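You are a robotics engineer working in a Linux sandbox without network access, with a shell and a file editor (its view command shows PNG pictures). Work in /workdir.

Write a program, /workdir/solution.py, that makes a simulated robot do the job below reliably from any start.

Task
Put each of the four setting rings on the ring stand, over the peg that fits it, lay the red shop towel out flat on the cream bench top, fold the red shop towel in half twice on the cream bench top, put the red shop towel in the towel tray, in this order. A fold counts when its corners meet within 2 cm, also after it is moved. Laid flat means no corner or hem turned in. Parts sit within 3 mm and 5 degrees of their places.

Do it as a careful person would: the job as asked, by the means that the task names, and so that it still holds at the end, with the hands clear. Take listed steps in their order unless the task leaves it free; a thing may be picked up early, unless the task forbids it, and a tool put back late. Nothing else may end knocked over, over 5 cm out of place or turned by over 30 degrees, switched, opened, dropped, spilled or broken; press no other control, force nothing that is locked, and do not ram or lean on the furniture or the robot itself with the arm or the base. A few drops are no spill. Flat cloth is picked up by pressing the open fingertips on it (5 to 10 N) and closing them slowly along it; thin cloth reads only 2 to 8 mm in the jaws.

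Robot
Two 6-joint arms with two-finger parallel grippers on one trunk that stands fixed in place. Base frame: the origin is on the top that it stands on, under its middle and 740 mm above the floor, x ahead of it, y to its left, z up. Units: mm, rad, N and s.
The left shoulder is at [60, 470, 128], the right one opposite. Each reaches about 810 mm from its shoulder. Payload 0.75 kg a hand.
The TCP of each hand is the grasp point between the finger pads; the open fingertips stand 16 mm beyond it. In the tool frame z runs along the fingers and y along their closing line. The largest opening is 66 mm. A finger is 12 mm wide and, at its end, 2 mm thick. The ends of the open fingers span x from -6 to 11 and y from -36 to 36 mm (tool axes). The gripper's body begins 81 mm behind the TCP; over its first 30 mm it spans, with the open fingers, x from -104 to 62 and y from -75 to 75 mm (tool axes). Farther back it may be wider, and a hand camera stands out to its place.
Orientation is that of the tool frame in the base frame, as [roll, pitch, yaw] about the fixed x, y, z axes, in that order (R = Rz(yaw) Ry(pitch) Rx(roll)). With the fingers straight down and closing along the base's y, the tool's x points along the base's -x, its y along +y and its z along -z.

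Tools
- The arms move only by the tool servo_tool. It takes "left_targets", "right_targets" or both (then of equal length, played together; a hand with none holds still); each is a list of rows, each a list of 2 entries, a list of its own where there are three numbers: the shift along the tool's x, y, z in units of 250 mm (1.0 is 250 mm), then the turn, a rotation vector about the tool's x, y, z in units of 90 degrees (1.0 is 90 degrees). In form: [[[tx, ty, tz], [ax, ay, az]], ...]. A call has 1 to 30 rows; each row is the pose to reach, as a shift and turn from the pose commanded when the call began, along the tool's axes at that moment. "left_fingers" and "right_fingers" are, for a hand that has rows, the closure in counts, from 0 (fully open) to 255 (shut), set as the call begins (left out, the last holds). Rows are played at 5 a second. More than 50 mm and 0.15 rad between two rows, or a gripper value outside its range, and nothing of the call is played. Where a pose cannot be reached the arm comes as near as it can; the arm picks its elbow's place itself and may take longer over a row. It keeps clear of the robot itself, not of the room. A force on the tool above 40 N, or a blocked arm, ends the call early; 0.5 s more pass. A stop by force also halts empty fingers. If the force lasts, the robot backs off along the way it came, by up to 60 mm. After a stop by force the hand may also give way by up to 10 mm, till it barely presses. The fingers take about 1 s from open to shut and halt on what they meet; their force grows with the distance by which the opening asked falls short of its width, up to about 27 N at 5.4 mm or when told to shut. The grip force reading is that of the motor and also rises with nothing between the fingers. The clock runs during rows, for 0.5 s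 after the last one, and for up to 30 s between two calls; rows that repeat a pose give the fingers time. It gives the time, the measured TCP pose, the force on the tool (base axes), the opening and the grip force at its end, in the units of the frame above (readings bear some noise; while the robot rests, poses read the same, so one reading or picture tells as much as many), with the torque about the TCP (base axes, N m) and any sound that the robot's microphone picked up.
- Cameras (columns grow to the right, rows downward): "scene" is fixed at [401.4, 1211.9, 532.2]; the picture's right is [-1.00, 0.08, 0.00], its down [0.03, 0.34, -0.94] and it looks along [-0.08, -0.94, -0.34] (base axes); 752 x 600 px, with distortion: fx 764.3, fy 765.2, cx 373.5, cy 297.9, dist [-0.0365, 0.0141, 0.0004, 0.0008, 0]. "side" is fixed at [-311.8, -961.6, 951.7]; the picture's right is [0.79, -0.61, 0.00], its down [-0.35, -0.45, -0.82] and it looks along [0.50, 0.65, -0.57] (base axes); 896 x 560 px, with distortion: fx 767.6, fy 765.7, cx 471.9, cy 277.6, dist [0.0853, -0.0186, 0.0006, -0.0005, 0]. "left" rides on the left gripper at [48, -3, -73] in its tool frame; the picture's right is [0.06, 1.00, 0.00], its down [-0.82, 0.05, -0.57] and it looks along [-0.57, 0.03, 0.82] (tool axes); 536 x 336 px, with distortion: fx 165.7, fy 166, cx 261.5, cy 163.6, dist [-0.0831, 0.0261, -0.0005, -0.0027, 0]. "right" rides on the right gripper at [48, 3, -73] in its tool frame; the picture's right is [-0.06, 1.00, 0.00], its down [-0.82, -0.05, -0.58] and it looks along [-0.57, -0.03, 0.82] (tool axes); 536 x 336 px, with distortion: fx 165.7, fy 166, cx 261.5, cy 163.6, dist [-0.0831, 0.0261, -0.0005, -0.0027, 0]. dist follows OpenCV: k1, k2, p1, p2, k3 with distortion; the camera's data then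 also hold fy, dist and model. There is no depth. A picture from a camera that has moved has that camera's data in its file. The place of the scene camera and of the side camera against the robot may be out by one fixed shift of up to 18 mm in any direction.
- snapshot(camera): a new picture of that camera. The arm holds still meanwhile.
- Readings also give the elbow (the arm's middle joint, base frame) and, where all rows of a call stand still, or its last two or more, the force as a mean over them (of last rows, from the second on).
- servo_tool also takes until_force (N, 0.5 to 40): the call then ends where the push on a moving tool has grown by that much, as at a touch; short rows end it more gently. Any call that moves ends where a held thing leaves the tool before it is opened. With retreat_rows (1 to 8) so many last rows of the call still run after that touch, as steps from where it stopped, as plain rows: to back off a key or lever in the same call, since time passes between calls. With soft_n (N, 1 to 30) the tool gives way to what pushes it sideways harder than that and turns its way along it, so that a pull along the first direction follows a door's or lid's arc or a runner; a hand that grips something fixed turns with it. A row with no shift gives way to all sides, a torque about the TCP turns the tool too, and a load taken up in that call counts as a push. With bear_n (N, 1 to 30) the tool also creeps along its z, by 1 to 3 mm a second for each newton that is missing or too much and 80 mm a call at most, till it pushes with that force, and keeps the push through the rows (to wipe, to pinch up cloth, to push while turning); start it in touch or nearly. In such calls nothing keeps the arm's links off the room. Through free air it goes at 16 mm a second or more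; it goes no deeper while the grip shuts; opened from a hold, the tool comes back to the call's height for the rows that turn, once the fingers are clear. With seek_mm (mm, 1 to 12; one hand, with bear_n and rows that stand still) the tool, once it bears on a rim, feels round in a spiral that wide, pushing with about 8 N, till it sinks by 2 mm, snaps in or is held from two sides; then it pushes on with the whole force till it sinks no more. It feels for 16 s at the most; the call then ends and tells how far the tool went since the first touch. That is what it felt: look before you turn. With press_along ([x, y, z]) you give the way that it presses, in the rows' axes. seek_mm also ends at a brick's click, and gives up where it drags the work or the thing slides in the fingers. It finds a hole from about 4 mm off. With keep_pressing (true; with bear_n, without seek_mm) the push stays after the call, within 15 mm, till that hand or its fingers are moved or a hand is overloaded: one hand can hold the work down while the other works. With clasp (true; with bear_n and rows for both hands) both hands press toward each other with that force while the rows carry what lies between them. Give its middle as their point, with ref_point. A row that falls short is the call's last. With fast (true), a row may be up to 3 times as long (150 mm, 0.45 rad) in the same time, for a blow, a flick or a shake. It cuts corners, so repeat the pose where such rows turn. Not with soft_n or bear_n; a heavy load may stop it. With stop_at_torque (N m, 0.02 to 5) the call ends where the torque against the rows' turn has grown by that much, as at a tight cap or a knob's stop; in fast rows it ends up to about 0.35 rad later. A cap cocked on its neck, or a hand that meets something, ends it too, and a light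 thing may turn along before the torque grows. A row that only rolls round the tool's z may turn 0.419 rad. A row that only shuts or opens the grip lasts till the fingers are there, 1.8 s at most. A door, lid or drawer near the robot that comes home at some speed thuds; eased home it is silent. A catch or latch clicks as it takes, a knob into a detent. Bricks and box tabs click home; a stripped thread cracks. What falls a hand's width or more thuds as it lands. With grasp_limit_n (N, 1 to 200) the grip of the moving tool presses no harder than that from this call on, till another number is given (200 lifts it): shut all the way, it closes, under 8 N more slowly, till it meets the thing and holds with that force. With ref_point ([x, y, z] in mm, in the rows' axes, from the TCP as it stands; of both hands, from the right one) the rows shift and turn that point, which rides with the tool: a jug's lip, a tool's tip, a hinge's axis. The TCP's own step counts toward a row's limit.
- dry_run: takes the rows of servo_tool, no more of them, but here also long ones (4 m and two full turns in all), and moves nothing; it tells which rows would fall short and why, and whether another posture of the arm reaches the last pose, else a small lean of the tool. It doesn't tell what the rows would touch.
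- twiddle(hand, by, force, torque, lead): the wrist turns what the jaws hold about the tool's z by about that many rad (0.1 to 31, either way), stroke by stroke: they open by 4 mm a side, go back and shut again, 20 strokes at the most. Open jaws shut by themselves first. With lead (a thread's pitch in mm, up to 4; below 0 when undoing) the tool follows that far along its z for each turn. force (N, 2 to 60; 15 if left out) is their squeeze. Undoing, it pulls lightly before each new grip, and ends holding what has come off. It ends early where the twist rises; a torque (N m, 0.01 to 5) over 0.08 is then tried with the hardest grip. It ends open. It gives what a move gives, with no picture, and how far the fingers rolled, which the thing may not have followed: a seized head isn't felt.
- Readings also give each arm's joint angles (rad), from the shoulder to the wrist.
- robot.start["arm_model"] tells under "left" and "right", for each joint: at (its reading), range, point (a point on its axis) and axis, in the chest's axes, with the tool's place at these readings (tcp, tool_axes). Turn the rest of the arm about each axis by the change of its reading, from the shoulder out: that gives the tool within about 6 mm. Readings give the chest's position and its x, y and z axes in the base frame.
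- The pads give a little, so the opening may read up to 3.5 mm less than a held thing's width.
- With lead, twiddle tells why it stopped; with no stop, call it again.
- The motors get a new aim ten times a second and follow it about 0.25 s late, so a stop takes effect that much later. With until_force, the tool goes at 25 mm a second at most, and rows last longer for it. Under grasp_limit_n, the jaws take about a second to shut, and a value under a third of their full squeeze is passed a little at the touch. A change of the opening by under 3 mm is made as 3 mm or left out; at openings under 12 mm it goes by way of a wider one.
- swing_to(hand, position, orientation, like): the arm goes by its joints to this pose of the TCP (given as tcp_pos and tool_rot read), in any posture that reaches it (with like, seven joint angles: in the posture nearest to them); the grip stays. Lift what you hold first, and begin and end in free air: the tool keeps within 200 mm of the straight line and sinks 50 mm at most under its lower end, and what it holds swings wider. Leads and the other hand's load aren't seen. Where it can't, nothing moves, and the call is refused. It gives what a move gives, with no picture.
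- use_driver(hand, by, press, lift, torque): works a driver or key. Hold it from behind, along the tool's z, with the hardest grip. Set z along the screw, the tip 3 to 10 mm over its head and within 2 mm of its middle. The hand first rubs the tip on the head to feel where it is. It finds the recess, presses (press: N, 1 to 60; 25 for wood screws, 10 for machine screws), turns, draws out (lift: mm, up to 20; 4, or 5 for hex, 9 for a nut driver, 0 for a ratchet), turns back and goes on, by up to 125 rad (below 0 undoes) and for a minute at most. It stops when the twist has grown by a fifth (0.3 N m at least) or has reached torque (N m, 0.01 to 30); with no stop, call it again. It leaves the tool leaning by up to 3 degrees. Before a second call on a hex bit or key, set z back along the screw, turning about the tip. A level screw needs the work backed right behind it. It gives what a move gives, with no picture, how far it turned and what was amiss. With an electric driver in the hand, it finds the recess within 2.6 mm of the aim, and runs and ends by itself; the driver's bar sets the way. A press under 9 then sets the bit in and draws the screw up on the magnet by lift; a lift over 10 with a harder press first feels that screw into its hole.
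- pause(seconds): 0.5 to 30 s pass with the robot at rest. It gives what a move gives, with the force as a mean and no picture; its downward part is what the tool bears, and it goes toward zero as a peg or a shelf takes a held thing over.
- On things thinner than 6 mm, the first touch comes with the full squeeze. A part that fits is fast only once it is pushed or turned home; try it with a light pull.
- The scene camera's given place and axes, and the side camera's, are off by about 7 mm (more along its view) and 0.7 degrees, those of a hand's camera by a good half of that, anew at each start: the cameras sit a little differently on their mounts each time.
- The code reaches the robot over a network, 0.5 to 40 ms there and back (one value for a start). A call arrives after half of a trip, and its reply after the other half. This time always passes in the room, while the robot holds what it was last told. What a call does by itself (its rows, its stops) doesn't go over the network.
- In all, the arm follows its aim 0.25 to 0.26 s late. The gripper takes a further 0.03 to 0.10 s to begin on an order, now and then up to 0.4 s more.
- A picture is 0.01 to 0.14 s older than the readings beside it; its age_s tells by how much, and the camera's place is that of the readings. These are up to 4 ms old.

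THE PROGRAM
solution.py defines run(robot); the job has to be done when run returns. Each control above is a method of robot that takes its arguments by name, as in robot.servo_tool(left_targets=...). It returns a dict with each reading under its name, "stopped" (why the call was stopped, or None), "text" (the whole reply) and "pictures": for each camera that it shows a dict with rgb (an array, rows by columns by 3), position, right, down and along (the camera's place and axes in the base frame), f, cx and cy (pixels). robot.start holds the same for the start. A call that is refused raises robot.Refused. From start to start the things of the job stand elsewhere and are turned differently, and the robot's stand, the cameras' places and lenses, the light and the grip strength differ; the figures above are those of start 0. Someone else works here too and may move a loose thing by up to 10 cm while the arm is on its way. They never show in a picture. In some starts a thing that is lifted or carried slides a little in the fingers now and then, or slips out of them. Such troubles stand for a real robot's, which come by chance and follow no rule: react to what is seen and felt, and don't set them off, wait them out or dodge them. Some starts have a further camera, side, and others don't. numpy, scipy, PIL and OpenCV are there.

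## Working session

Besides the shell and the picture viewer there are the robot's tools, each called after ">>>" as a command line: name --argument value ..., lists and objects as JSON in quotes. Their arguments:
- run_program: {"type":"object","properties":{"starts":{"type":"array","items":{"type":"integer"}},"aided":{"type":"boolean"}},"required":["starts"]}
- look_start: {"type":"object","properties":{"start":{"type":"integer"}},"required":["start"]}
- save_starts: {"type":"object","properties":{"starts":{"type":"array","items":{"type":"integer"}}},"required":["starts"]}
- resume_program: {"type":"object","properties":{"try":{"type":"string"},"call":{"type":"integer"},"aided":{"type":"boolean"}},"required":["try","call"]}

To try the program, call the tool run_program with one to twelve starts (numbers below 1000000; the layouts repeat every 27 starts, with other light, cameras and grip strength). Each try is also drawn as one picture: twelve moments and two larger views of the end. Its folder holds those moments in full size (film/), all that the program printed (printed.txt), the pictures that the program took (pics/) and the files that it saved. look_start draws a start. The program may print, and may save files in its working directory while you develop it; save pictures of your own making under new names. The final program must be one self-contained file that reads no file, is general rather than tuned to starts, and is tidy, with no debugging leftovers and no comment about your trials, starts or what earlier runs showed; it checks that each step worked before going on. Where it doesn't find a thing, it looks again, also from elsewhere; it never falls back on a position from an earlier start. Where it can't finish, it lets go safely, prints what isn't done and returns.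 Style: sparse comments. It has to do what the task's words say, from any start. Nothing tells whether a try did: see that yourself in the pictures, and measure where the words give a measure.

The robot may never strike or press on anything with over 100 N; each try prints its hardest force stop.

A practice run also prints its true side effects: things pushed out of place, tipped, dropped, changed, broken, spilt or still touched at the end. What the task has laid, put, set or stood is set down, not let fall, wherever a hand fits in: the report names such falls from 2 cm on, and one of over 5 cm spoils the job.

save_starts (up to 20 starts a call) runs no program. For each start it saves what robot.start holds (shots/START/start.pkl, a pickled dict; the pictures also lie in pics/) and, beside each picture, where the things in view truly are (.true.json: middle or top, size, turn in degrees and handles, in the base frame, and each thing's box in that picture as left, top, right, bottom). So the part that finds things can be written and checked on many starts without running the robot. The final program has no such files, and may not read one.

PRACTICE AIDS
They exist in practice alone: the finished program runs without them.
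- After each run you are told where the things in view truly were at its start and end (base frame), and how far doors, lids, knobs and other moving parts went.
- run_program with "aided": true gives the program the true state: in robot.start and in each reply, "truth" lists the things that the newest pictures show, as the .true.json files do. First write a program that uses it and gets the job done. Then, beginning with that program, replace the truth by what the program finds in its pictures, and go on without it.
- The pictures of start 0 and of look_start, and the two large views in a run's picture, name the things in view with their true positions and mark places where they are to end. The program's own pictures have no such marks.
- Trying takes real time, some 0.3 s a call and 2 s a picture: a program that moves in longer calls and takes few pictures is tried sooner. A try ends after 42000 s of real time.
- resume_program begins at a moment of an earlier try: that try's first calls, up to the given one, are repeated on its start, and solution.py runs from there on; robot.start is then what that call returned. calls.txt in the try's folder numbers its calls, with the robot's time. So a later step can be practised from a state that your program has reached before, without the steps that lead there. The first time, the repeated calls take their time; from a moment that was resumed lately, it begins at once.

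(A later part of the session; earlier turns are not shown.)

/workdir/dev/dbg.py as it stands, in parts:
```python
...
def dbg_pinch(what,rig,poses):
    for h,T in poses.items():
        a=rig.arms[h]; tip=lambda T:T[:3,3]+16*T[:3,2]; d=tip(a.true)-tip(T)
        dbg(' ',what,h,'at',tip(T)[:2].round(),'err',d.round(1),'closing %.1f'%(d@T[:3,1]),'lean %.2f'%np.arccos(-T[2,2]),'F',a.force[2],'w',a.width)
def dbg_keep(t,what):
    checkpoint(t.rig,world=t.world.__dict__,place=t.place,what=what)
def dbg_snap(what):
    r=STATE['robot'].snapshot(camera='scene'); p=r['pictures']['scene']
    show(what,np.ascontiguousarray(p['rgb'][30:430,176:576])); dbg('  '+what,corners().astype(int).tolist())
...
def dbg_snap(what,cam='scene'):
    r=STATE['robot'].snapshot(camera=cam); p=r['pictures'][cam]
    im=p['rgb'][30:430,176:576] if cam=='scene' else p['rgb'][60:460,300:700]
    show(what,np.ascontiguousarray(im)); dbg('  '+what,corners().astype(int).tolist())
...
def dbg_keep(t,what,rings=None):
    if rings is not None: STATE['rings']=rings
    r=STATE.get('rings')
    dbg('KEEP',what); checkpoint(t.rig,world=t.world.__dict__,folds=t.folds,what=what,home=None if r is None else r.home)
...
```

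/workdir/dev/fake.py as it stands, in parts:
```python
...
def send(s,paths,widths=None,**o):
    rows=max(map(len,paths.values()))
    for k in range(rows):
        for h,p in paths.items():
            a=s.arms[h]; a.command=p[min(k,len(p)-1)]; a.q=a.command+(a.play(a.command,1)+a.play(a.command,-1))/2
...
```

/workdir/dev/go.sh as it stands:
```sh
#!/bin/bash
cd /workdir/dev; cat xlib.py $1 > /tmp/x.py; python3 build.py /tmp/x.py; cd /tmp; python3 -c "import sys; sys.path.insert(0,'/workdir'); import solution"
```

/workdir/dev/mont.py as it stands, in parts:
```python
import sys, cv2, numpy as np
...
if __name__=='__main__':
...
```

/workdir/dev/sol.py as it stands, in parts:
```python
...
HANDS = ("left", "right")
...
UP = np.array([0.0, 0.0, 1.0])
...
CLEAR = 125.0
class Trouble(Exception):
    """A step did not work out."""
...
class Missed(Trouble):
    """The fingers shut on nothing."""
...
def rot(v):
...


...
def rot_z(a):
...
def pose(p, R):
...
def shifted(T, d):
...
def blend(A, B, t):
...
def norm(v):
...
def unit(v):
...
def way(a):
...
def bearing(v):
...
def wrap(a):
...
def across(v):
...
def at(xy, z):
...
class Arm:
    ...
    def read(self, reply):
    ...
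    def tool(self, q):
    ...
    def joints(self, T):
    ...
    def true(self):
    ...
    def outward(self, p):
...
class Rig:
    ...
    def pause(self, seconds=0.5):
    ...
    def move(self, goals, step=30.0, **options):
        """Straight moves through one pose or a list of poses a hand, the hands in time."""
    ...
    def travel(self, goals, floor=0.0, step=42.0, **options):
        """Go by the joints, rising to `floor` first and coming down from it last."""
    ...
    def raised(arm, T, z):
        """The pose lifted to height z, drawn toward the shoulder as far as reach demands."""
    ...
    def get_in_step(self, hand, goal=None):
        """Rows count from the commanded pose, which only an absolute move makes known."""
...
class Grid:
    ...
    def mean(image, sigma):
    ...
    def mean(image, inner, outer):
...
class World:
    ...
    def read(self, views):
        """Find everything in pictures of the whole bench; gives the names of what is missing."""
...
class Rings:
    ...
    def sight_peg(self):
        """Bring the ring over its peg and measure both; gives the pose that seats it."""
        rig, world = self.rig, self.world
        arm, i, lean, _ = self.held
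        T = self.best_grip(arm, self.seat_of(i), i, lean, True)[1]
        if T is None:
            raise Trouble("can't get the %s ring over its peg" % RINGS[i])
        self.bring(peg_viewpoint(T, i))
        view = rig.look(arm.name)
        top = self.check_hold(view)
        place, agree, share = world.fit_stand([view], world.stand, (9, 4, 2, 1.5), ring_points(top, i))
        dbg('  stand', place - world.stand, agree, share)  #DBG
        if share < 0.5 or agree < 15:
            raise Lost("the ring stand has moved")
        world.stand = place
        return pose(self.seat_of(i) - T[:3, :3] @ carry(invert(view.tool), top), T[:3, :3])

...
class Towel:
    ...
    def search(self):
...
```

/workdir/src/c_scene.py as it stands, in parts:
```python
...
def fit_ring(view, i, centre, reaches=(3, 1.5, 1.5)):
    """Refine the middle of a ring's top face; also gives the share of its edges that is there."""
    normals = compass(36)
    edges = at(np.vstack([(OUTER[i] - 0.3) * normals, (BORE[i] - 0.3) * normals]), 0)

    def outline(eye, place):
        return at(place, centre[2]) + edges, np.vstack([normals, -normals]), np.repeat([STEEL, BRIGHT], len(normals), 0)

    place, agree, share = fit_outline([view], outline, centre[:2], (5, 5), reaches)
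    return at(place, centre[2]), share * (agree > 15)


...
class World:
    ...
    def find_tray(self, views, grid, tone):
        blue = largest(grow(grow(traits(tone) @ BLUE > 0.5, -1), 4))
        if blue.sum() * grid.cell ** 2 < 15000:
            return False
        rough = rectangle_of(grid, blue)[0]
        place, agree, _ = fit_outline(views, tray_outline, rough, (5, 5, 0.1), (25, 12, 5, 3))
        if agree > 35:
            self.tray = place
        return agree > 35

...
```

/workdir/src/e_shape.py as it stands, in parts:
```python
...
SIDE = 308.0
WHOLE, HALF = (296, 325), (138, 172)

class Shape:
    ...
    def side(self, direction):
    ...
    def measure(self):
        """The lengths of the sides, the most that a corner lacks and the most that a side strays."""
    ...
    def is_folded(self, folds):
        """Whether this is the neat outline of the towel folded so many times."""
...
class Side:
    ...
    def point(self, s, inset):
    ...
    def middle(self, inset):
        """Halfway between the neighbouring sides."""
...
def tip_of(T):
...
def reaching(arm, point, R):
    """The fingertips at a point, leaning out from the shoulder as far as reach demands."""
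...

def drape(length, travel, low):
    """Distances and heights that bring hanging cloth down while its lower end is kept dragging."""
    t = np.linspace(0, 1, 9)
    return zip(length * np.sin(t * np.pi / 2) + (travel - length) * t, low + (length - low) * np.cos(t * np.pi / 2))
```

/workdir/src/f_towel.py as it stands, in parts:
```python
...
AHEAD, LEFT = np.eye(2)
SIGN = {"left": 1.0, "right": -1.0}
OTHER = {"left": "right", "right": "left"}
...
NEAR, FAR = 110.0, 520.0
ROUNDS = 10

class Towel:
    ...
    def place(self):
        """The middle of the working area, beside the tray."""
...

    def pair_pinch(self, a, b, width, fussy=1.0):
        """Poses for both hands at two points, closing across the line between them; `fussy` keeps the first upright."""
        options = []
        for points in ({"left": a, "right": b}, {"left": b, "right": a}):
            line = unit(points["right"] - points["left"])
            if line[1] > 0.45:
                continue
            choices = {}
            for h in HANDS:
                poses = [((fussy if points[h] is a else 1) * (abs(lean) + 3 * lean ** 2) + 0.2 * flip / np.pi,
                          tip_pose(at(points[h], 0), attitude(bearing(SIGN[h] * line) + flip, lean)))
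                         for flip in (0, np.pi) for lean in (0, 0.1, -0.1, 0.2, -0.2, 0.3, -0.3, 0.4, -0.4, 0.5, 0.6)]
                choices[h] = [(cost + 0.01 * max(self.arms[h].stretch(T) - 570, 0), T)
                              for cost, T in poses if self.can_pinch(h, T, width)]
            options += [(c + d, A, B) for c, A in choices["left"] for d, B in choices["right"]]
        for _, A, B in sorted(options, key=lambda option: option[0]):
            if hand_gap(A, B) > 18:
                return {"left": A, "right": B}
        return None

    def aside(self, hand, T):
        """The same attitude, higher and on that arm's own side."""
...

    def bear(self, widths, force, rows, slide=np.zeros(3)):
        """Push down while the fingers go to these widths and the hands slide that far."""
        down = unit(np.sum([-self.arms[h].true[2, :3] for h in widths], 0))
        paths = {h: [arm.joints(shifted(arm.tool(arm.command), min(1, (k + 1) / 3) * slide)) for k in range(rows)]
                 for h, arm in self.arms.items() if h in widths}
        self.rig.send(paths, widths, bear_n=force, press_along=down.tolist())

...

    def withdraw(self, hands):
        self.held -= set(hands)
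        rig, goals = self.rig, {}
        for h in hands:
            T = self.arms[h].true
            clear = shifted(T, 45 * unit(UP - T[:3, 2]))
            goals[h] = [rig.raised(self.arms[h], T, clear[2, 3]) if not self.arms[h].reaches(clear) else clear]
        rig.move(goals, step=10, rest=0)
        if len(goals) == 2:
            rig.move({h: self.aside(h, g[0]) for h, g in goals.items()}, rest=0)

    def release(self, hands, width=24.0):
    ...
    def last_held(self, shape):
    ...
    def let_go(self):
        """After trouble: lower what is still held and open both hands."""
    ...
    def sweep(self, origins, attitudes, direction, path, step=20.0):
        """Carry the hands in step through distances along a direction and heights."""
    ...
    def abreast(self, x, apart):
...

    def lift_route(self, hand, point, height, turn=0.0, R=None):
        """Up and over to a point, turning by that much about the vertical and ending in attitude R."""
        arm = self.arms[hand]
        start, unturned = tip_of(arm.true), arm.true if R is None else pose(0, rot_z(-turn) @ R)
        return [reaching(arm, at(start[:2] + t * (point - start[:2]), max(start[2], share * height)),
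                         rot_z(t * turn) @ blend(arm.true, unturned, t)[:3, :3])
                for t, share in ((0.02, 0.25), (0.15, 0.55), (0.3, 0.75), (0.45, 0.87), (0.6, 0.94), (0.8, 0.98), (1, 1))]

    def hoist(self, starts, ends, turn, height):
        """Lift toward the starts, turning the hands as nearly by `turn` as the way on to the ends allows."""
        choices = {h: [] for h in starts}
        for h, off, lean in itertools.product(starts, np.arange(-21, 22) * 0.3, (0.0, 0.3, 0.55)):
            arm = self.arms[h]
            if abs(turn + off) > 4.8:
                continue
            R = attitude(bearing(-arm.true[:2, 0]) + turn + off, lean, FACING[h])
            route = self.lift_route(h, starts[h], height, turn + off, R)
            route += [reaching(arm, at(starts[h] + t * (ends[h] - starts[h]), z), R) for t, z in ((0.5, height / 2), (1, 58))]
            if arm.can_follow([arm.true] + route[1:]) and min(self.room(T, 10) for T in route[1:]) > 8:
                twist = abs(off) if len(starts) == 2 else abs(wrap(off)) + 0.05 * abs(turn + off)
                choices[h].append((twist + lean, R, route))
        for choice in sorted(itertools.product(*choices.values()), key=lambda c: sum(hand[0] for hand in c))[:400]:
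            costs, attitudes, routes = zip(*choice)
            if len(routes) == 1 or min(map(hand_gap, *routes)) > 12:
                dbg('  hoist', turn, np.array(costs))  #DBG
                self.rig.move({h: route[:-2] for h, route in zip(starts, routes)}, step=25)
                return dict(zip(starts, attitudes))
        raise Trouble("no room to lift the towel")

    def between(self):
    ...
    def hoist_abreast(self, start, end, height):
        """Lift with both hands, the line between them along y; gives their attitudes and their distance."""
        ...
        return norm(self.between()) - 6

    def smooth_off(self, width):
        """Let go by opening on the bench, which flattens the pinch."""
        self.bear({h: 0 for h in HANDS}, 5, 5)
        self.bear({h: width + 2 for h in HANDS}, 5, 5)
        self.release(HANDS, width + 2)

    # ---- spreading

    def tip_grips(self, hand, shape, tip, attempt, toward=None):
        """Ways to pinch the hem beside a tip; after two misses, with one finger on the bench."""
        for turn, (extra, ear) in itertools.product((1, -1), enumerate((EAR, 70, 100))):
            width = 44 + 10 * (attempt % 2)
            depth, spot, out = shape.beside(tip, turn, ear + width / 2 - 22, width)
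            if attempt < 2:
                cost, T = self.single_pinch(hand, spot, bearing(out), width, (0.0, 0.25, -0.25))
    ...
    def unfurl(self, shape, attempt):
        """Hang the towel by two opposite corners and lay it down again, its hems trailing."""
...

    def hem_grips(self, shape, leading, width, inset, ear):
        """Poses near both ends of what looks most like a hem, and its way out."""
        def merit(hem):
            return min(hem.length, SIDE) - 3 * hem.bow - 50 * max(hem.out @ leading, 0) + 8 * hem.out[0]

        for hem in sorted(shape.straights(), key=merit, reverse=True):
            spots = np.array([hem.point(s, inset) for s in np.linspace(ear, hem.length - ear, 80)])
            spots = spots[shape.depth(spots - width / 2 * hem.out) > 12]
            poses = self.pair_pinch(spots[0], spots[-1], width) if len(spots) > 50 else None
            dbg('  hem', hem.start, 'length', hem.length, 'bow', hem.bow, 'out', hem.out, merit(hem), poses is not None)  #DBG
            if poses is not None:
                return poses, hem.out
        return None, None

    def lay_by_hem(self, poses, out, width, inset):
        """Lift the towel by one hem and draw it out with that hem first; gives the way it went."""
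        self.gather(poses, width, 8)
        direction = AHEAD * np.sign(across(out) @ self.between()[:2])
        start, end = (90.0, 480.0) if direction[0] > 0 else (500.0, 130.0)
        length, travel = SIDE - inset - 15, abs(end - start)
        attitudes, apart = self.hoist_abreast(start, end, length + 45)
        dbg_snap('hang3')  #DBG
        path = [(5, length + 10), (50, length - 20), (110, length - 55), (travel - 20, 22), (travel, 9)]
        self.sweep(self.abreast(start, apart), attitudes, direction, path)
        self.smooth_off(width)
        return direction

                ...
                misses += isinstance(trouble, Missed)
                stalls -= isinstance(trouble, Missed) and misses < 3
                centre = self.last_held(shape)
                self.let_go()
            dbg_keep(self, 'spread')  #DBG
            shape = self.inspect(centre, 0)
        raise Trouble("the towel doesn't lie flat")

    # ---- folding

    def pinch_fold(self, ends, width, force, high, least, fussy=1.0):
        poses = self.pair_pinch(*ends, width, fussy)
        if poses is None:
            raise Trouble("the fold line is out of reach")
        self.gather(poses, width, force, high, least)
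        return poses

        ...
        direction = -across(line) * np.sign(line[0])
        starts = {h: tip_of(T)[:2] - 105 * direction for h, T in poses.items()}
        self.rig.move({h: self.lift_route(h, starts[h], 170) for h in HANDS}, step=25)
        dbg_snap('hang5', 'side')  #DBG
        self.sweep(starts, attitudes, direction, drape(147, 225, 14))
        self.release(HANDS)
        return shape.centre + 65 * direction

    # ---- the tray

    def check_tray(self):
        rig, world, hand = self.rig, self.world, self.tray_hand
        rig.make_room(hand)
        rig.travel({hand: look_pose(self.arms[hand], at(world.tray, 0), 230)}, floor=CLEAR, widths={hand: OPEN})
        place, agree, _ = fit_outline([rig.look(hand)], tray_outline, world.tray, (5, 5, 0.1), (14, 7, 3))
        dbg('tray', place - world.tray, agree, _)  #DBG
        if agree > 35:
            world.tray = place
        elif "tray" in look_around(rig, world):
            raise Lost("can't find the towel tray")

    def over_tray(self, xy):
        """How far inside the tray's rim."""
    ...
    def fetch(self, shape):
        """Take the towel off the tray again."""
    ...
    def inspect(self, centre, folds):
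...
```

View /tmp/m.png

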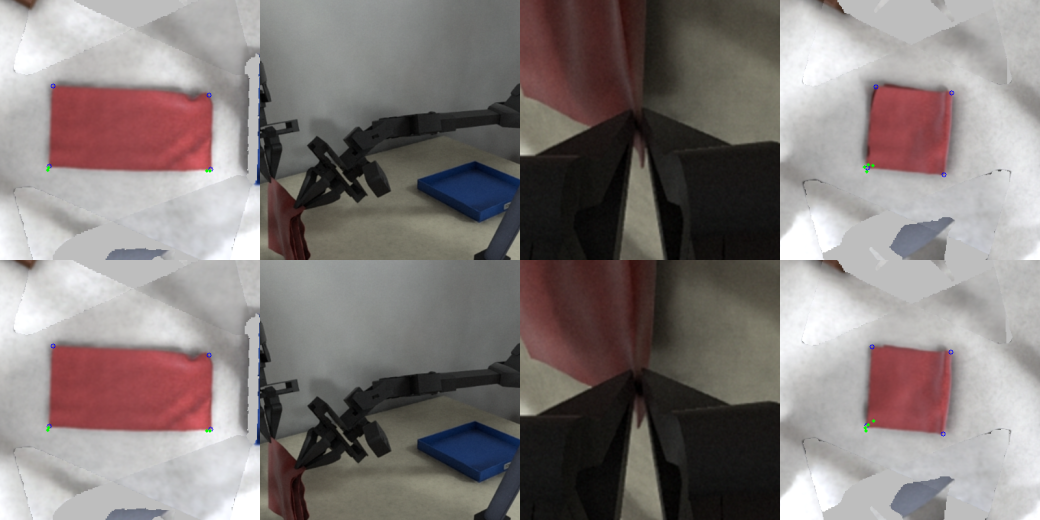

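```bash
cd /workdir && cat > /tmp/p.py <<'E'
import re,glob,sys,numpy as np
np.set_printoptions(precision=1,suppress=True,linewidth=200)
D={}
for f in glob.glob('runs/%s_*/log.txt'%sys.argv[1]):
    for l in open(f):
        m=re.search(r'(hover|pressed|shut) (\w+) at \[(.*?)\] err \[(.*?)\] closing \S+ lean (\S+)',l)
        if m:
            p=np.array(m[3].split(),float)-[60,470 if m[2]=='left' else -470]; e=np.array(m[4].split(),float); r=np.linalg.norm(p); u=p/r; t=np.array([-u[1],u[0]])*(1 if m[2]=='left' else -1)
            if float(m[5])<.35: D.setdefault(m[1],[]).append([r,e[:2]@u,e[:2]@t,e[2]])
for k,v in D.items():
    v=np.array(v)
    for a,b in((0,380),(380,450),(450,510),(510,550),(550,700)):
        s=v[(v[:,0]>a)&(v[:,0]<b)][:,1:]; print(k,a,len(s),np.median(s,0),1.48*np.median(abs(s-np.median(s,0)),0))
E
python3 /tmp/p.py 051
```

```text
hover 0 29 [0.7 0.  7.1] [0.4 0.8 2.8]
hover 380 64 [ 0.1 -0.   3.7] [0.8 0.6 0.9]
hover 450 47 [-0.4 -0.1  2.6] [0.8 0.6 0.9]
hover 510 47 [-0.5 -0.1  3.3] [0.5 0.5 1.3]
hover 550 44 [-0.5 -0.1  3.3] [0.8 0.6 1.9]
pressed 0 29 [2.3 0.  1.9] [1.1 0.7 1. ]
pressed 380 64 [1.6 0.1 1.5] [0.8 0.8 0.5]
pressed 450 47 [ 2.  -0.1  1.7] [0.8 0.7 0.9]
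pressed 510 47 [ 1.4 -0.1  2.1] [0.9 0.6 0.9]
pressed 550 44 [0.9 0.  2.2] [0.8 0.6 1.4]
shut 0 29 [ 1.6 -0.   2. ] [1.1 1.2 0.9]
shut 380 64 [ 1.4 -0.3  1.6] [1.3 0.9 1. ]
shut 450 47 [ 1.7 -0.2  1.7] [0.9 1.4 0.9]
shut 510 47 [ 1.5 -0.1  2.3] [1.1 1.7 1. ]
shut 550 44 [1.3 0.3 2.3] [1.3 1.1 1.3]
```

```bash
cd /workdir && python3 - <<'E'
s=open('src/f_towel.py').read()
old=s[s.index("    def bear(self"):s.index("    def withdraw(")]
new='''    def bear(self, widths, force, rows, slides=None):
        """Push down while the fingers go to these widths and the hands slide that far."""
        down = unit(np.sum([-self.arms[h].true[2, :3] for h in widths], 0))
        paths = {h: [arm.joints(shifted(arm.tool(arm.command), at((k + 1) / rows * slides[h], 0) if slides else 0))
                     for k in range(rows)] for h, arm in self.arms.items() if h in widths}
        self.rig.send(paths, widths, bear_n=force, press_along=down.tolist())

    def gather(self, poses, width, force, high=3.0, least=1.5):
        """Press the open fingertips on the cloth and shut them along it."""
        rig, opening = self.rig, {h: width for h in poses}
        above = {h: rig.raised(self.arms[h], T, T[2, 3] + high + 40) for h, T in poses.items()}
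        if len(poses) == 2:
            rig.travel({h: self.aside(h, T) for h, T in poses.items()}, floor=110, widths=opening, rest=0)
            rig.move({h: [rig.raised(self.arms[h], T, 75), T] for h, T in above.items()}, rest=0)
        else:
            rig.travel(above, floor=CLEAR, widths=opening, rest=0)
        self.held |= set(poses)
        # a soft arm creeps outward as it presses
        rig.move({h: shifted(T, at(-1.5 * way(self.arms[h].outward(T[:3, 3])), high + 1)) for h, T in poses.items()},
                 step=6, rest=2)
        dbg_pinch('hover', rig, poses)  #DBG
        self.bear(opening, force, 8)
        dbg_pinch('pressed', rig, poses)  #DBG
        self.bear({h: 0 for h in poses}, force, 6)
        dbg_pinch('shut', rig, poses)  #DBG
        if min(self.arms[h].width for h in poses) < least:
            self.bear(opening, force, 4)
            self.withdraw(poses)
            raise Missed("the fingers didn't catch the towel")
        for h in poses:
            rig.get_in_step(h, shifted(poses[h], 14 * UP))

'''
s=s.replace(old,new); open('src/f_towel.py','w').write(s)
E
grep -v "creep\|checkpoint\|hover\|pressed\|  hem" runs/051_start3/log.txt | sed -n '/KEEP aside/,$p' | cut -c1-200 | grep "spread\|shape\|TROUBLE\|STAGE" | head -50; python3 dev/mont.py /tmp/m.png 7 200 runs/051_start3/*shape.png
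```

```text
[290 434s] shape area 0.26 len [97, 173, 109, 183] bow [1, 34, 17, 24] corners [[367, 457], [219, 366], [270, 269], [420, 375]] | true [[279, 352, 1], [255, 291, 19], [257, 308, 21], [370, 458, 1]] 0.
[290 434s] spread 0 area 0.26 (array([ 99.9 , 203.93, 187.14, 186.26]), np.float64(54.11998656467903), 308.0)
[302 470s] shape area 0.32 len [87, 209, 148, 268] bow [13, 22, 27, 13] corners [[269, 101], [449, -6], [522, 124], [261, 188]] | true [[270, 134, 1], [368, 85, 1], [417, 77, 30], [461, 45, 1]] 0.31 3
[307 485s] TROUBLE stopped (right hand): the held thing left the tool; the commanded pose is now the measured one
[311 492s] KEEP spread
[316 496s] shape area 0.25 len [119, 134, 160, 244] bow [2, 16, 18, 18] corners [[349, 78], [448, -13], [542, 117], [309, 190]] | true [[238, 143, 1], [368, 85, 1], [420, 76, 28], [462, 46, 1]] 0.34 3
[319 498s] shape area 0.33 len [60, 264, 155, 282] bow [9, 18, 8, 19] corners [[238, 149], [446, -14], [547, 104], [279, 193]] | true [[238, 143, 1], [368, 85, 1], [420, 76, 28], [462, 46, 1]] 0.34 34
[319 498s] spread 1 area 0.33 (array([ 88.  , 285.48, 149.28, 281.22]), np.float64(27.147556863952484), 308.0)
[330 536s] shape area 0.26 len [115, 255, 35, 244] bow [8, 27, 6, 13] corners [[279, 15], [527, 75], [524, 111], [280, 131]] | true [[585, 100, 1], [304, 135, 5], [386, 14, 1], [278, 131, 1]] 0.29 42.
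[343 573s] KEEP spread
[346 577s] shape area 0.74 len [252, 299, 200, 294] bow [7, 5, 9, 12] corners [[230, 139], [312, -149], [502, -86], [473, 206]] | true [[432, 213, 4], [421, -73, 6], [310, -151, 1], [229, 136, 3]] 0.7
[346 577s] spread 2 area 0.74 (array([258.2 , 295.  , 211.9 , 312.94]), np.float64(18.381534315654076), np.float64(21.163087495201708))
[361 614s] KEEP spread
[367 619s] shape area 0.96 len [307, 310, 269, 315] bow [5, 12, 10, 3] corners [[92, 182], [129, -126], [398, -111], [399, 204]] | true [[399, 203, 3], [400, -113, 1], [158, -112, 1], [91, 181, 2]] 0.
[367 619s] spread 3 area 0.96 (array([320.58, 301.7 , 277.38, 309.36]), np.float64(11.545999504008108), np.float64(9.90910252634278))
[382 652s] KEEP spread
[388 656s] shape area 0.90 len [268, 318, 274, 309] bow [10, 4, 3, 2] corners [[229, 177], [231, -141], [504, -125], [497, 185]] | true [[499, 184, 1], [508, -126, 1], [258, -140, 1], [257, 172, 1]] 0
[388 656s] spread 4 area 0.90 (array([273.48, 312.12, 276.05, 302.13]), np.float64(3.963695711580459), np.float64(10.001224956999474))
[403 693s] KEEP spread
[409 698s] shape area 0.82 len [250, 321, 240, 310] bow [4, 6, 16, 2] corners [[117, 189], [140, -131], [379, -105], [367, 204]] | true [[368, 209, 1], [381, -107, 1], [181, -120, 6], [159, 184, 1]] 0
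[409 698s] spread 5 area 0.82 (array([258.4 , 305.01, 242.82, 311.84]), np.float64(4.438890939245001), np.float64(14.786800916023685))
[424 735s] KEEP spread
[430 739s] shape area 0.86 len [255, 335, 265, 305] bow [15, 2, 10, 5] corners [[229, 177], [244, -158], [506, -114], [484, 191]] | true [[484, 192, 1], [509, -115, 2], [269, -146, 2], [259, 163, 1]] 
[430 739s] spread 6 area 0.86 (array([258.23, 313.29, 270.61, 299.1 ]), np.float64(8.668895868309898), np.float64(12.768511948205125))
[445 776s] KEEP spread
[451 781s] shape area 0.81 len [244, 310, 239, 305] bow [2, 5, 4, 3] corners [[127, 201], [127, -110], [366, -102], [371, 203]] | true [[372, 207, 1], [367, -104, 1], [183, -111, 3], [187, 197, 1]] 0.
[451 781s] spread 7 area 0.81 (array([251.67, 311.57, 246.2 , 306.38]), np.float64(6.815863907863131), np.float64(4.822299908215959))
[466 818s] KEEP spread
[472 822s] shape area 0.87 len [250, 338, 265, 305] bow [14, 5, 10, 5] corners [[233, 181], [251, -157], [513, -114], [484, 190]] | true [[483, 195, 1], [516, -117, 1], [276, -144, 6], [262, 168, 1]] 
[472 822s] spread 8 area 0.87 (array([259.54, 312.27, 272.74, 303.26]), np.float64(8.714345739936354), np.float64(16.194016981768936))
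[487 859s] KEEP spread
[493 864s] shape area 0.94 len [277, 316, 307, 305] bow [10, 4, 4, 17] corners [[211, 184], [216, -132], [523, -111], [488, 192]] | true [[465, 191, 1], [525, -111, 3], [212, -131, 1], [210, 183, 2]] 
[493 864s] spread 9 area 0.94 (array([259.56, 312.5 , 314.85, 304.89]), np.float64(6.708944447586022), np.float64(17.956180623967853))
[508 901s] KEEP spread
[514 906s] shape area 0.94 len [301, 303, 281, 310] bow [13, 14, 16, 2] corners [[98, 177], [127, -125], [408, -103], [397, 207]] | true [[399, 210, 1], [409, -106, 2], [140, -118, 9], [93, 175, 1]] 0
```

View /tmp/m.png

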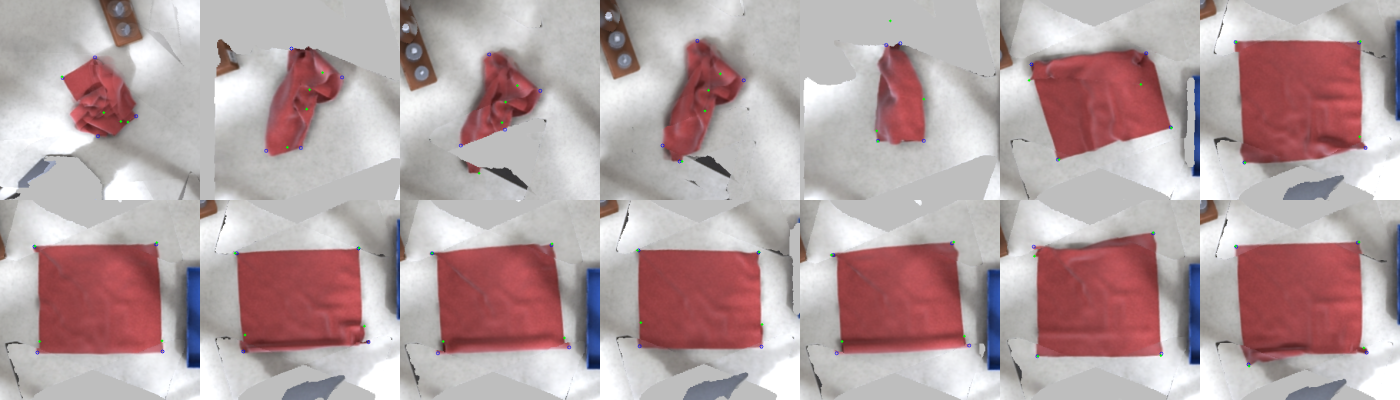

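```bash
cd /workdir && cat > dev/lays.py <<'E'
import sys,re,glob,numpy as np
for d in sorted(glob.glob('runs/%s_*'%sys.argv[1])):
    if len(sys.argv)>2 and d.split('start')[1] not in sys.argv[2:]: continue
    L=open(d+'/log.txt').read().splitlines(); prev=None
    for i,l in enumerate(L):
        if 'shape area' in l: prev=l.split()[-2]
        if ' hang3 ' in l:
            H=np.array(eval(l.split('hang3')[1])); A=[x for x in L[i:] if 'shape area' in x]
            if not A: continue
            m=re.search(r'true (\[\[.*\]\]) (\S+) (\S+)',A[0]); C=np.array(eval(m[1])); o=np.argsort(H[:,2]); s=1 if H[:,0].mean()<300 else -1
            t=sorted(o[:2],key=lambda k:H[k,1]); h=sorted(o[2:],key=lambda k:H[k,1])
            print(d.split('_')[1],l.split()[0][1:],'+-'[s<0],prev,'->',m[2],'top',m[3][:-3],'tail',(s*(H[t,0]-H[h,0].mean())).astype(int).tolist(),'z',H[t,2].tolist(),'len',np.linalg.norm(C[h]-C[t],axis=1).astype(int).tolist(),'lead',C[h,0].tolist(),C[h,2].tolist(),'wid',int(np.linalg.norm(C[h[0]]-C[h[1]])),int(np.linalg.norm(C[t[0]]-C[t[1]])))
E
python3 dev/lays.py 051 3 2 7 8 9 1
```

```text
start1 317 - 0.63 -> 0.93 top 21 tail [-16, -8] z [32, 44] len [308, 307] lead [87, 85] [2, 1] wid 299 313
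start1 338 + 0.93 -> 0.98 top 10 tail [-39, -1] z [45, 41] len [304, 306] lead [499, 513] [7, 1] wid 307 316
start2 361 - 0.59 -> 0.91 top 20 tail [6, 15] z [46, 49] len [307, 255] lead [88, 97] [1, 8] wid 303 266
start2 382 - 0.91 -> 0.94 top 14 tail [8, 9] z [62, 41] len [259, 300] lead [104, 97] [9, 1] wid 307 264
start2 404 + 0.94 -> 0.95 top 15 tail [-10, -13] z [47, 29] len [257, 305] lead [472, 502] [1, 4] wid 268 310
start2 428 - 0.95 -> 0.97 top 9 tail [-3, 11] z [36, 42] len [263, 301] lead [102, 99] [1, 1] wid 309 268
start2 449 + 0.97 -> 0.95 top 15 tail [-2, -27] z [46, 48] len [258, 297] lead [470, 510] [2, 4] wid 266 314
start2 473 - 0.95 -> 0.85 top 21 tail [21, -24] z [74, 49] len [214, 244] lead [150, 147] [9, 1] wid 312 270
start2 494 + 0.85 -> 0.89 top 23 tail [-22, -5] z [50, 52] len [252, 277] lead [453, 504] [1, 4] wid 242 298
start3 355 - 0.72 -> 0.93 top 25 tail [-33, -29] z [45, 42] len [242, 308] lead [158, 91] [1, 2] wid 300 316
start3 376 + 0.93 -> 0.87 top 11 tail [-12, -31] z [51, 32] len [250, 242] lead [508, 499] [1, 1] wid 310 312
start3 397 - 0.87 -> 0.79 top 18 tail [-14, -20] z [75, 75] len [200, 210] lead [181, 159] [6, 1] wid 304 316
start3 418 + 0.79 -> 0.83 top 14 tail [-14, -10] z [50, 32] len [241, 226] lead [509, 484] [2, 1] wid 308 309
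start3 439 - 0.83 -> 0.78 top 14 tail [-27, -36] z [88, 81] len [184, 185] lead [183, 187] [3, 1] wid 308 311
start3 460 + 0.78 -> 0.85 top 14 tail [10, -12] z [51, 31] len [241, 222] lead [516, 483] [1, 1] wid 313 312
start3 481 + 0.85 -> 0.92 top 28 tail [-14, -16] z [48, 46] len [313, 255] lead [525, 465] [3, 1] wid 307 314
start3 502 - 0.92 -> 0.90 top 16 tail [-23, -17] z [49, 36] len [269, 307] lead [140, 93] [9, 1] wid 296 316
start7 333 - 0.52 -> 0.96 top 14 tail [-2, -53] z [14, 46] len [255, 305] lead [157, 80] [1, 2] wid 254 314
start7 354 + 0.96 -> 0.99 top 10 tail [-14, -21] z [50, 41] len [306, 307] lead [505, 511] [4, 1] wid 315 311
start8 389 - 0.66 -> 0.97 top 15 tail [-40, -31] z [56, 43] len [292, 304] lead [95, 89] [1, 2] wid 311 305
start9 468 - 0.72 -> 0.87 top 31 tail [24, -10] z [46, 50] len [285, 251] lead [100, 139] [1, 1] wid 287 315
start9 489 + 0.87 -> 0.96 top 14 tail [-12, -15] z [32, 46] len [300, 300] lead [495, 510] [1, 1] wid 301 300
start9 510 - 0.96 -> 0.97 top 10 tail [-40, -30] z [51, 53] len [300, 304] lead [90, 88] [1, 1] wid 308 310
```

```bash
cd /workdir && ls runs/051_start2/0*.png | tr '\n' ' '; python3 dev/mont.py /tmp/m.png 5 290 $(ls runs/051_start2/0*.png | grep "hang3\|shape" | tail -14 | head -10)
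```

```text
runs/051_start2/0267_shape.png runs/051_start2/0276_hang1.png runs/051_start2/0279_shape.png runs/051_start2/0298_shape.png runs/051_start2/0306_hang1.png runs/051_start2/0309_shape.png runs/051_start2/0323_shape.png runs/051_start2/0332_hang1.png runs/051_start2/0335_shape.png runs/051_start2/0345_hang2.png runs/051_start2/0352_shape.png runs/051_start2/0361_hang3.png runs/051_start2/0373_shape.png runs/051_start2/0382_hang3.png runs/051_start2/0395_shape.png runs/051_start2/0404_hang3.png runs/051_start2/0416_shape.png runs/051_start2/0419_shape.png runs/051_start2/0428_hang3.png runs/051_start2/0440_shape.png runs/051_start2/0449_hang3.png runs/051_start2/0461_shape.png runs/051_start2/0464_shape.png runs/051_start2/0473_hang3.png runs/051_start2/0485_shape.png runs/051_start2/0494_hang3.png runs/051_start2/0506_shape.png 
```

View /tmp/m.png

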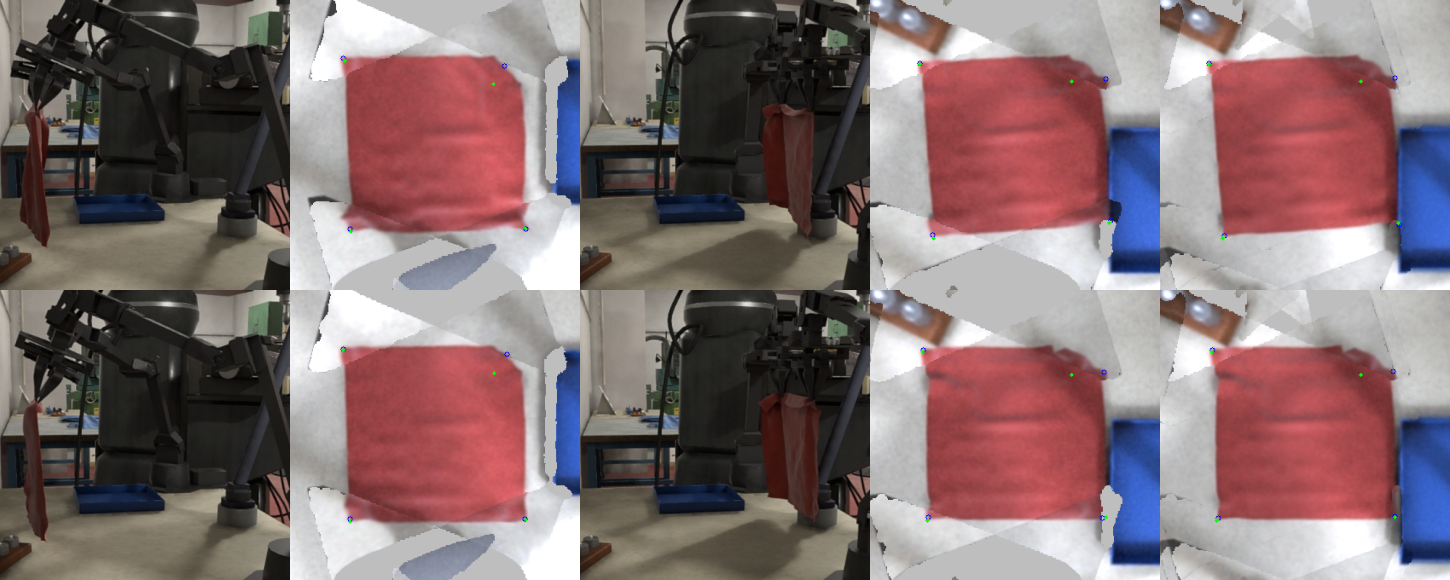

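```bash
cd /workdir && cat runs/051_*/log.txt | grep TROUBLE | sed 's/^[^]]*]//' | cut -c1-70 | sort | uniq -c; for s in 0 1 2 3 4 5 6 7 8 9 10 11; do grep -v "hover\|pressed\|checkpoint" runs/051_start$s/log.txt | grep -B6 "no room" | grep "shut\|hem \|hoist\|no room" | cut -c1-110 | sed "s/^/$s /; s/err.*closing [^ ]*//; s/F [0-9.]*//"; done | head -60
```

```text
      3  TROUBLE missed the middle ring
      2  TROUBLE missed the small ring
     10  TROUBLE no room to lift the towel
      2  TROUBLE stopped (right hand): the held thing left the tool; the comma
      1  TROUBLE stopped in row 10 (left hand): the held thing left the tool; 
      1  TROUBLE stopped in row 18 (right hand): the held thing left the tool;
      1  TROUBLE stopped in row 4 (left hand): the held thing left the tool; t
      2  TROUBLE stopped in row 4 (right hand): the held thing left the tool; 
      1  TROUBLE stopped in row 7 (left hand): the held thing left the tool; t
      2  TROUBLE stopped in row 7 (right hand): the held thing left the tool; 
      1  TROUBLE stopped in row 8 (left hand): the held thing left the tool; t
      1  TROUBLE stopped in row 9 (left hand): the held thing left the tool; t
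      6  TROUBLE the fingers didn't catch the towel
      1  TROUBLE the large ring has slipped
      1  TROUBLE the tiny ring doesn't go on its peg
      1  TROUBLE the tiny ring has moved
      3  TROUBLE the towel is out of reach
0 [459 828s]   shut left at [426.  95.]  lean 0.00  w 4.60
0 [460 829s]   hoist -2.51 [0.13]
0 [470 864s]   shut right at [305.  52.]  lean 0.00  w 2.90
0 [471 865s] TROUBLE no room to lift the towel
0 [483 894s]   shut right at [302.  45.]  lean 0.00  w 10.70
0 [484 894s]   hoist 2.03 [0.42]
0 [494 929s]   shut left at [285. -75.]  lean 0.12  w 4.60
0 [495 930s] TROUBLE no room to lift the towel
0 [614 1180s]   hem [205.49 -91.19] length 297.96 bow 4.11 out [-0.08 -1.  ] 285.00 True
0 [619 1193s]   shut left at [227. -73.]  lean 0.10  w 1.90
0 [619 1193s]   shut right at [485. -87.]  lean 0.00  w 2.20
0 [621 1195s] TROUBLE no room to lift the towel
0 [704 1391s]   shut left at [385.  62.]  lean 0.00  w 5.00
0 [705 1392s]   hoist -2.83 [0.14]
0 [715 1421s]   shut right at [281. 157.]  lean 0.40  w 7.30
0 [716 1422s] TROUBLE no room to lift the towel
4 [384 688s]   hem [  99.91 -108.36] length 298.18 bow 8.16 out [ 0.04 -1.  ] 274.01 True
4 [389 706s]   shut left at [119. -90.]  lean 0.10  w 2.80
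4 [389 706s]   shut right at [377. -75.]  lean 0.00  w 2.60
4 [391 707s] TROUBLE no room to lift the towel
4 [398 720s]   hem [399.84 131.49] length 310.49 bow 4.88 out [0.12 0.99] 294.30 False
4 [398 720s]   hem [399.  130.5] length 310.92 bow 5.18 out [0.12 0.99] 293.47 False
4 [398 720s]   hem [399.84 131.49] length 311.63 bow 5.65 out [0.12 0.99] 292.01 False
4 [398 720s]   hem [ 103.66 -116.49] length 300.59 bow 9.30 out [ 0.05 -1.  ] 273.10 True
4 [403 737s]   shut left at [123. -94.]  lean 0.10  w 4.00
4 [403 737s]   shut right at [383. -79.]  lean 0.00  w 2.60
4 [405 739s] TROUBLE no room to lift the towel
6 [354 566s]   shut right at [425. -46.]  lean 0.00  w 4.00
6 [355 567s]   hoist 2.80 [0.14]
6 [365 599s]   shut left at [292. -36.]  lean 0.25  w 3.00
6 [366 600s] TROUBLE no room to lift the towel
6 [617 1153s]   hem [ 214.59 -118.29] length 301.41 bow 6.07 out [ 0. -1.] 283.17 True
6 [622 1170s]   shut left at [235. -98.]  lean 0.30  w 7.00
6 [622 1170s]   shut right at [496. -95.]  lean 0.00  w 2.10
6 [624 1172s] TROUBLE no room to lift the towel
9 [409 699s]   shut left at [450. 113.]  lean 0.00  w 2.80
9 [410 700s]   hoist -2.54 [0.13]
9 [420 732s]   shut right at [266. 107.]  lean 0.25  w 2.20
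9 [421 732s] TROUBLE no room to lift the towel
11 [323 545s]   hem [ 76.5 -72. ] length 268.85 bow 8.73 out [-0.01 -1.  ] 241.97 True
11 [328 562s]   shut left at [ 97. -44.]  lean 0.30  w 1.80
11 [328 562s]   shut right at [326. -44.]  lean 0.20  w 2.50
11 [330 563s] TROUBLE no room to lift the towel
```

```bash
cd /workdir && python3 - <<'E'
s=open('src/f_towel.py').read()
def rep(a,b,new):
    global s
    i=s.index(a); j=s.index(b,i); s=s[:i]+new+s[j:]
def sub(a,b):
    global s
    assert s.count(a)==1,a; s=s.replace(a,b)
rep("    def lift_route(","    def hoist(",'''    def lift_route(self, hand, goals, height, R, turn=0.0):
        """Up and over to the goals, the hands keeping their distance; this one turns so far and ends in attitude R."""
        arm = self.arms[hand]
        first = np.mean([tip_of(self.arms[h].true)[:2] for h in goals], 0)
        last, start = np.mean(list(goals.values()), 0), tip_of(arm.true)
        spoke, unturned = start[:2] - first, pose(0, rot_z(-turn) @ R)
        swing = wrap(bearing(goals[hand] - last) - bearing(spoke))
        return [reaching(arm, at(first + t * (last - first) + rot_z(t * swing)[:2, :2] @ spoke, max(start[2], z * height)),
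                         rot_z(t * turn) @ blend(arm.true, unturned, t)[:3, :3])
                for t, z in ((0.02, 0.25), (0.15, 0.55), (0.3, 0.75), (0.45, 0.87), (0.6, 0.94), (0.8, 0.98), (1, 1))]

''')
sub("self.lift_route(h, starts[h], height, turn + off, R)","self.lift_route(h, starts, height, R, turn + off)")
sub('''    def pair_pinch(self, a, b, width, fussy=1.0):
        """Poses for both hands at two points, closing across the line between them; `fussy` keeps the first upright."""
        options = []
        for points in ({"left": a, "right": b}, {"left": b, "right": a}):
''','''    def pair_pinch(self, a, b, width, first=None):
        """Poses for both hands at two points, closing across the line between them; `first` stands upright at a."""
        options = []
        for points in [{h: a, OTHER[h]: b} for h in HANDS if first in (None, h)]:
''')
sub("(fussy if points[h] is a else 1)","(5 if h == first else 1)")
rep("    def smooth_off(","    # ---- spreading",'''    def smooth_off(self, width, direction):
        """Open on the bench, which flattens the pinch, and draw the slack out from behind it."""
        opening = {h: width + 2 for h in HANDS}
        self.bear({h: 0 for h in HANDS}, 5, 5)
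        self.bear(opening, 5, 5)
        self.bear(opening, 4, 6, {h: 26 * direction + 5 * SIGN[h] * LEFT for h in HANDS})
        self.withdraw(HANDS)

''')
sub("def hem_grips(self, shape, leading,","def hem_grips(self, shape, suspect,")
sub("- 50 * max(hem.out @ leading, 0) + 8 * hem.out[0]","- 25 * max(hem.out @ suspect, 0) + 20 * abs(hem.out[0])")
rep("    def lay_by_hem(","    # ---- folding",'''    def lay_by_hem(self, poses, out, width, inset, flip):
        """Lift the towel by one hem and draw it out with that hem first; gives the way it went."""
        self.gather(poses, width, 8)
        direction = AHEAD * np.sign(across(out) @ self.between()[:2]) * (-1 if flip else 1)
        start, end = (88.0, 470.0) if direction[0] > 0 else (520.0, 150.0)
        length, travel = SIDE - inset - 15, abs(end - start)
        attitudes, apart = self.hoist_abreast(start, end, length + 55)
        self.rig.pause(1.0)
        dbg_snap('hang3')  #DBG
        path = [(0, length + 22), (150, length - 22), (travel - 20, 30), (travel, 14 if flip else 9)]
        self.sweep(self.abreast(start, apart), attitudes, direction, path)
        if flip:
            self.release(HANDS, 40)
        else:
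            self.smooth_off(width, direction)
        return direction

    def spread(self, shape):
        """Gives the towel's outline once it lies flat."""
        suspect, centre, misses, stalls, best, may_flip = np.zeros(2), shape.centre, 0, 0, 0.0, False
        for attempt in range(ROUNDS):
            dbg('spread', attempt, 'area', shape.area, shape.measure())  #DBG
            if shape.is_folded(0) and abs(shape.side(AHEAD).out[1]) < 0.35:
                return shape
            stalls, best = (0, shape.area) if shape.area > min(best + 0.04, 0.75) else (stalls + 1, best)
            width = 38 + 6 * min(misses, 2)
            inset = width / 2 + (4 if shape.area > 0.75 else 12)
            poses, out = None, None
            if shape.area > 0.4 and stalls < 2:
                poses, out = self.hem_grips(shape, suspect, width, inset, 20 + 7 * (misses % 3))
            try:
                if np.mean(self.over_tray(shape.inside) > 0) > 0.2:
                    self.fetch(shape)
                    centre, best = self.place + [140, 0], 0.0
                elif poses is not None:
                    # a trailing hem that curled under will curl upward once the towel is turned over
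                    flip = may_flip and shape.area > 0.75 and out @ suspect < -0.7
                    dbg('  lay', 'flip' if flip else 'plain', out)  #DBG
                    leading = self.lay_by_hem(poses, out, width, inset, flip)
                    suspect, may_flip = leading if flip else -leading, not flip
                    centre = self.place + [30 + 60 * leading[0], 0]
                else:
                    self.unfurl(shape, misses)
                    suspect, centre, best, may_flip = AHEAD, self.place + [100, 0], 0.0, False
                misses = 0
            except Trouble as trouble:
                dbg('TROUBLE', trouble)  #DBG
                misses += isinstance(trouble, Missed)
                stalls -= isinstance(trouble, Missed) and misses < 3
                centre = self.last_held(shape)
                self.let_go()
            dbg_keep(self, 'spread')  #DBG
            shape = self.inspect(centre, 0)
        raise Trouble("the towel doesn't lie flat")

''')
rep("    def pinch_fold(","    # ---- the tray",'''    def pinch_fold(self, ends, width, force, high, least, first=None):
        poses = self.pair_pinch(*ends, width, first)
        if poses is None:
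            raise Trouble("the fold line is out of reach")
        self.gather(poses, width, force, high, least)
        return poses

    def first_fold(self, shape, misses):
        ends = [shape.side(d * LEFT).middle(14) - 4.5 * AHEAD for d in (1, -1)]
        self.pinch_fold(ends, 44 + 4 * misses, 8 + misses, 3, 1.0)
        attitudes, apart = self.hoist_abreast(105.0, 355.0, 170)
        dbg_snap('hang4')  #DBG
        self.sweep(self.abreast(105.0, apart), attitudes, AHEAD, drape(250, 12))
        self.release(HANDS)
        return self.place + 10 * AHEAD

    def second_fold(self, shape, misses):
        hand, edge, crease = self.tray_hand, shape.side(-AHEAD), shape.side(AHEAD)
        direction = unit(edge.point(edge.length - 25, 0) - edge.point(25, 0))
        inward, near = across(direction), edge.middle(18) - 3 * direction
        ends = near, near + inward * ((crease.middle(12) - near) @ inward)
        poses = self.pinch_fold(ends, 50 + 4 * misses, 10 + misses, 4, 1.5, hand)
        attitudes = {h: T[:3, :3] for h, T in poses.items()}
        # fingers that point along the trailing cloth keep its loose layers from shifting
        attitudes[hand] = rot(0.7 * at(inward, 0)) @ attitudes[hand]
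        shift = (self.place[1] - near[1]) * LEFT
        starts = {h: tip_of(T)[:2] + shift - 205 * direction for h, T in poses.items()}
        self.rig.move({h: self.lift_route(h, starts, 170, attitudes[h]) for h in HANDS}, step=25)
        dbg_snap('hang5', 'side')  #DBG
        self.sweep(starts, attitudes, direction, drape(205, 16))
        self.release(HANDS)
        return shape.centre + shift - 70 * direction

''')
sub("if agree > 35:","if agree > 15 and _ > 0.4:"); sub("place, agree, _ = fit","place, agree, share = fit"); sub("agree, _)  #DBG","agree, share)  #DBG"); sub("and _ > 0.4","and share > 0.4")
sub("ROUNDS = 10","ROUNDS = 12")
open('src/f_towel.py','w').write(s)
s=open('src/e_shape.py').read()
i=s.index("def drape(")
s=s[:i]+'''def drape(travel, low):
    """Distances and heights that bring half the towel's length down while its lower end is kept dragging."""
    return [(0, 152), (0.25 * travel, 125), (0.58 * travel, 70), (0.83 * travel, 38), (travel, low)]




'''
sub("WHOLE, HALF = (296, 325)","WHOLE, HALF = (299, 326)")
open('src/e_shape.py','w').write(s)
E
dev/go.sh x_full.py; grep -n "def fit_outline" -A28 src/c_scene.py | tail -12
```

```text
53-            fall = np.nan_to_num(profile[:, :-2 * k] - profile[:, 2 * k:])
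54-            ridge = np.maximum(fall - 0.75 * fall.max(1, keepdims=True), 0) + 1e-9
55-            offset = np.sum(ridge * t[:, k:-k], 1) / ridge.sum(1)
56-            visible = np.isfinite(profile[:, 20]) & (grain < 4)
57-            sight, slopes = points - view.eye, []
58-            for nudge in np.diag(spread):
59-                d = (outline(view.eye, place + 1e-4 * nudge)[0] - points) / 1e-4
60-                slopes.append(np.sum(normals * (d - sight * d[:, 2:] / sight[:, 2:])[:, :2], 1))
61-            rows.append(np.column_stack(slopes + [offset, 0.3 + 0.35 * grain])[visible & (fall.max(1) > 0.18)])
62-            seen += visible.sum()
63-        rows = np.vstack(rows)
64-        if len(rows) < 8:
```

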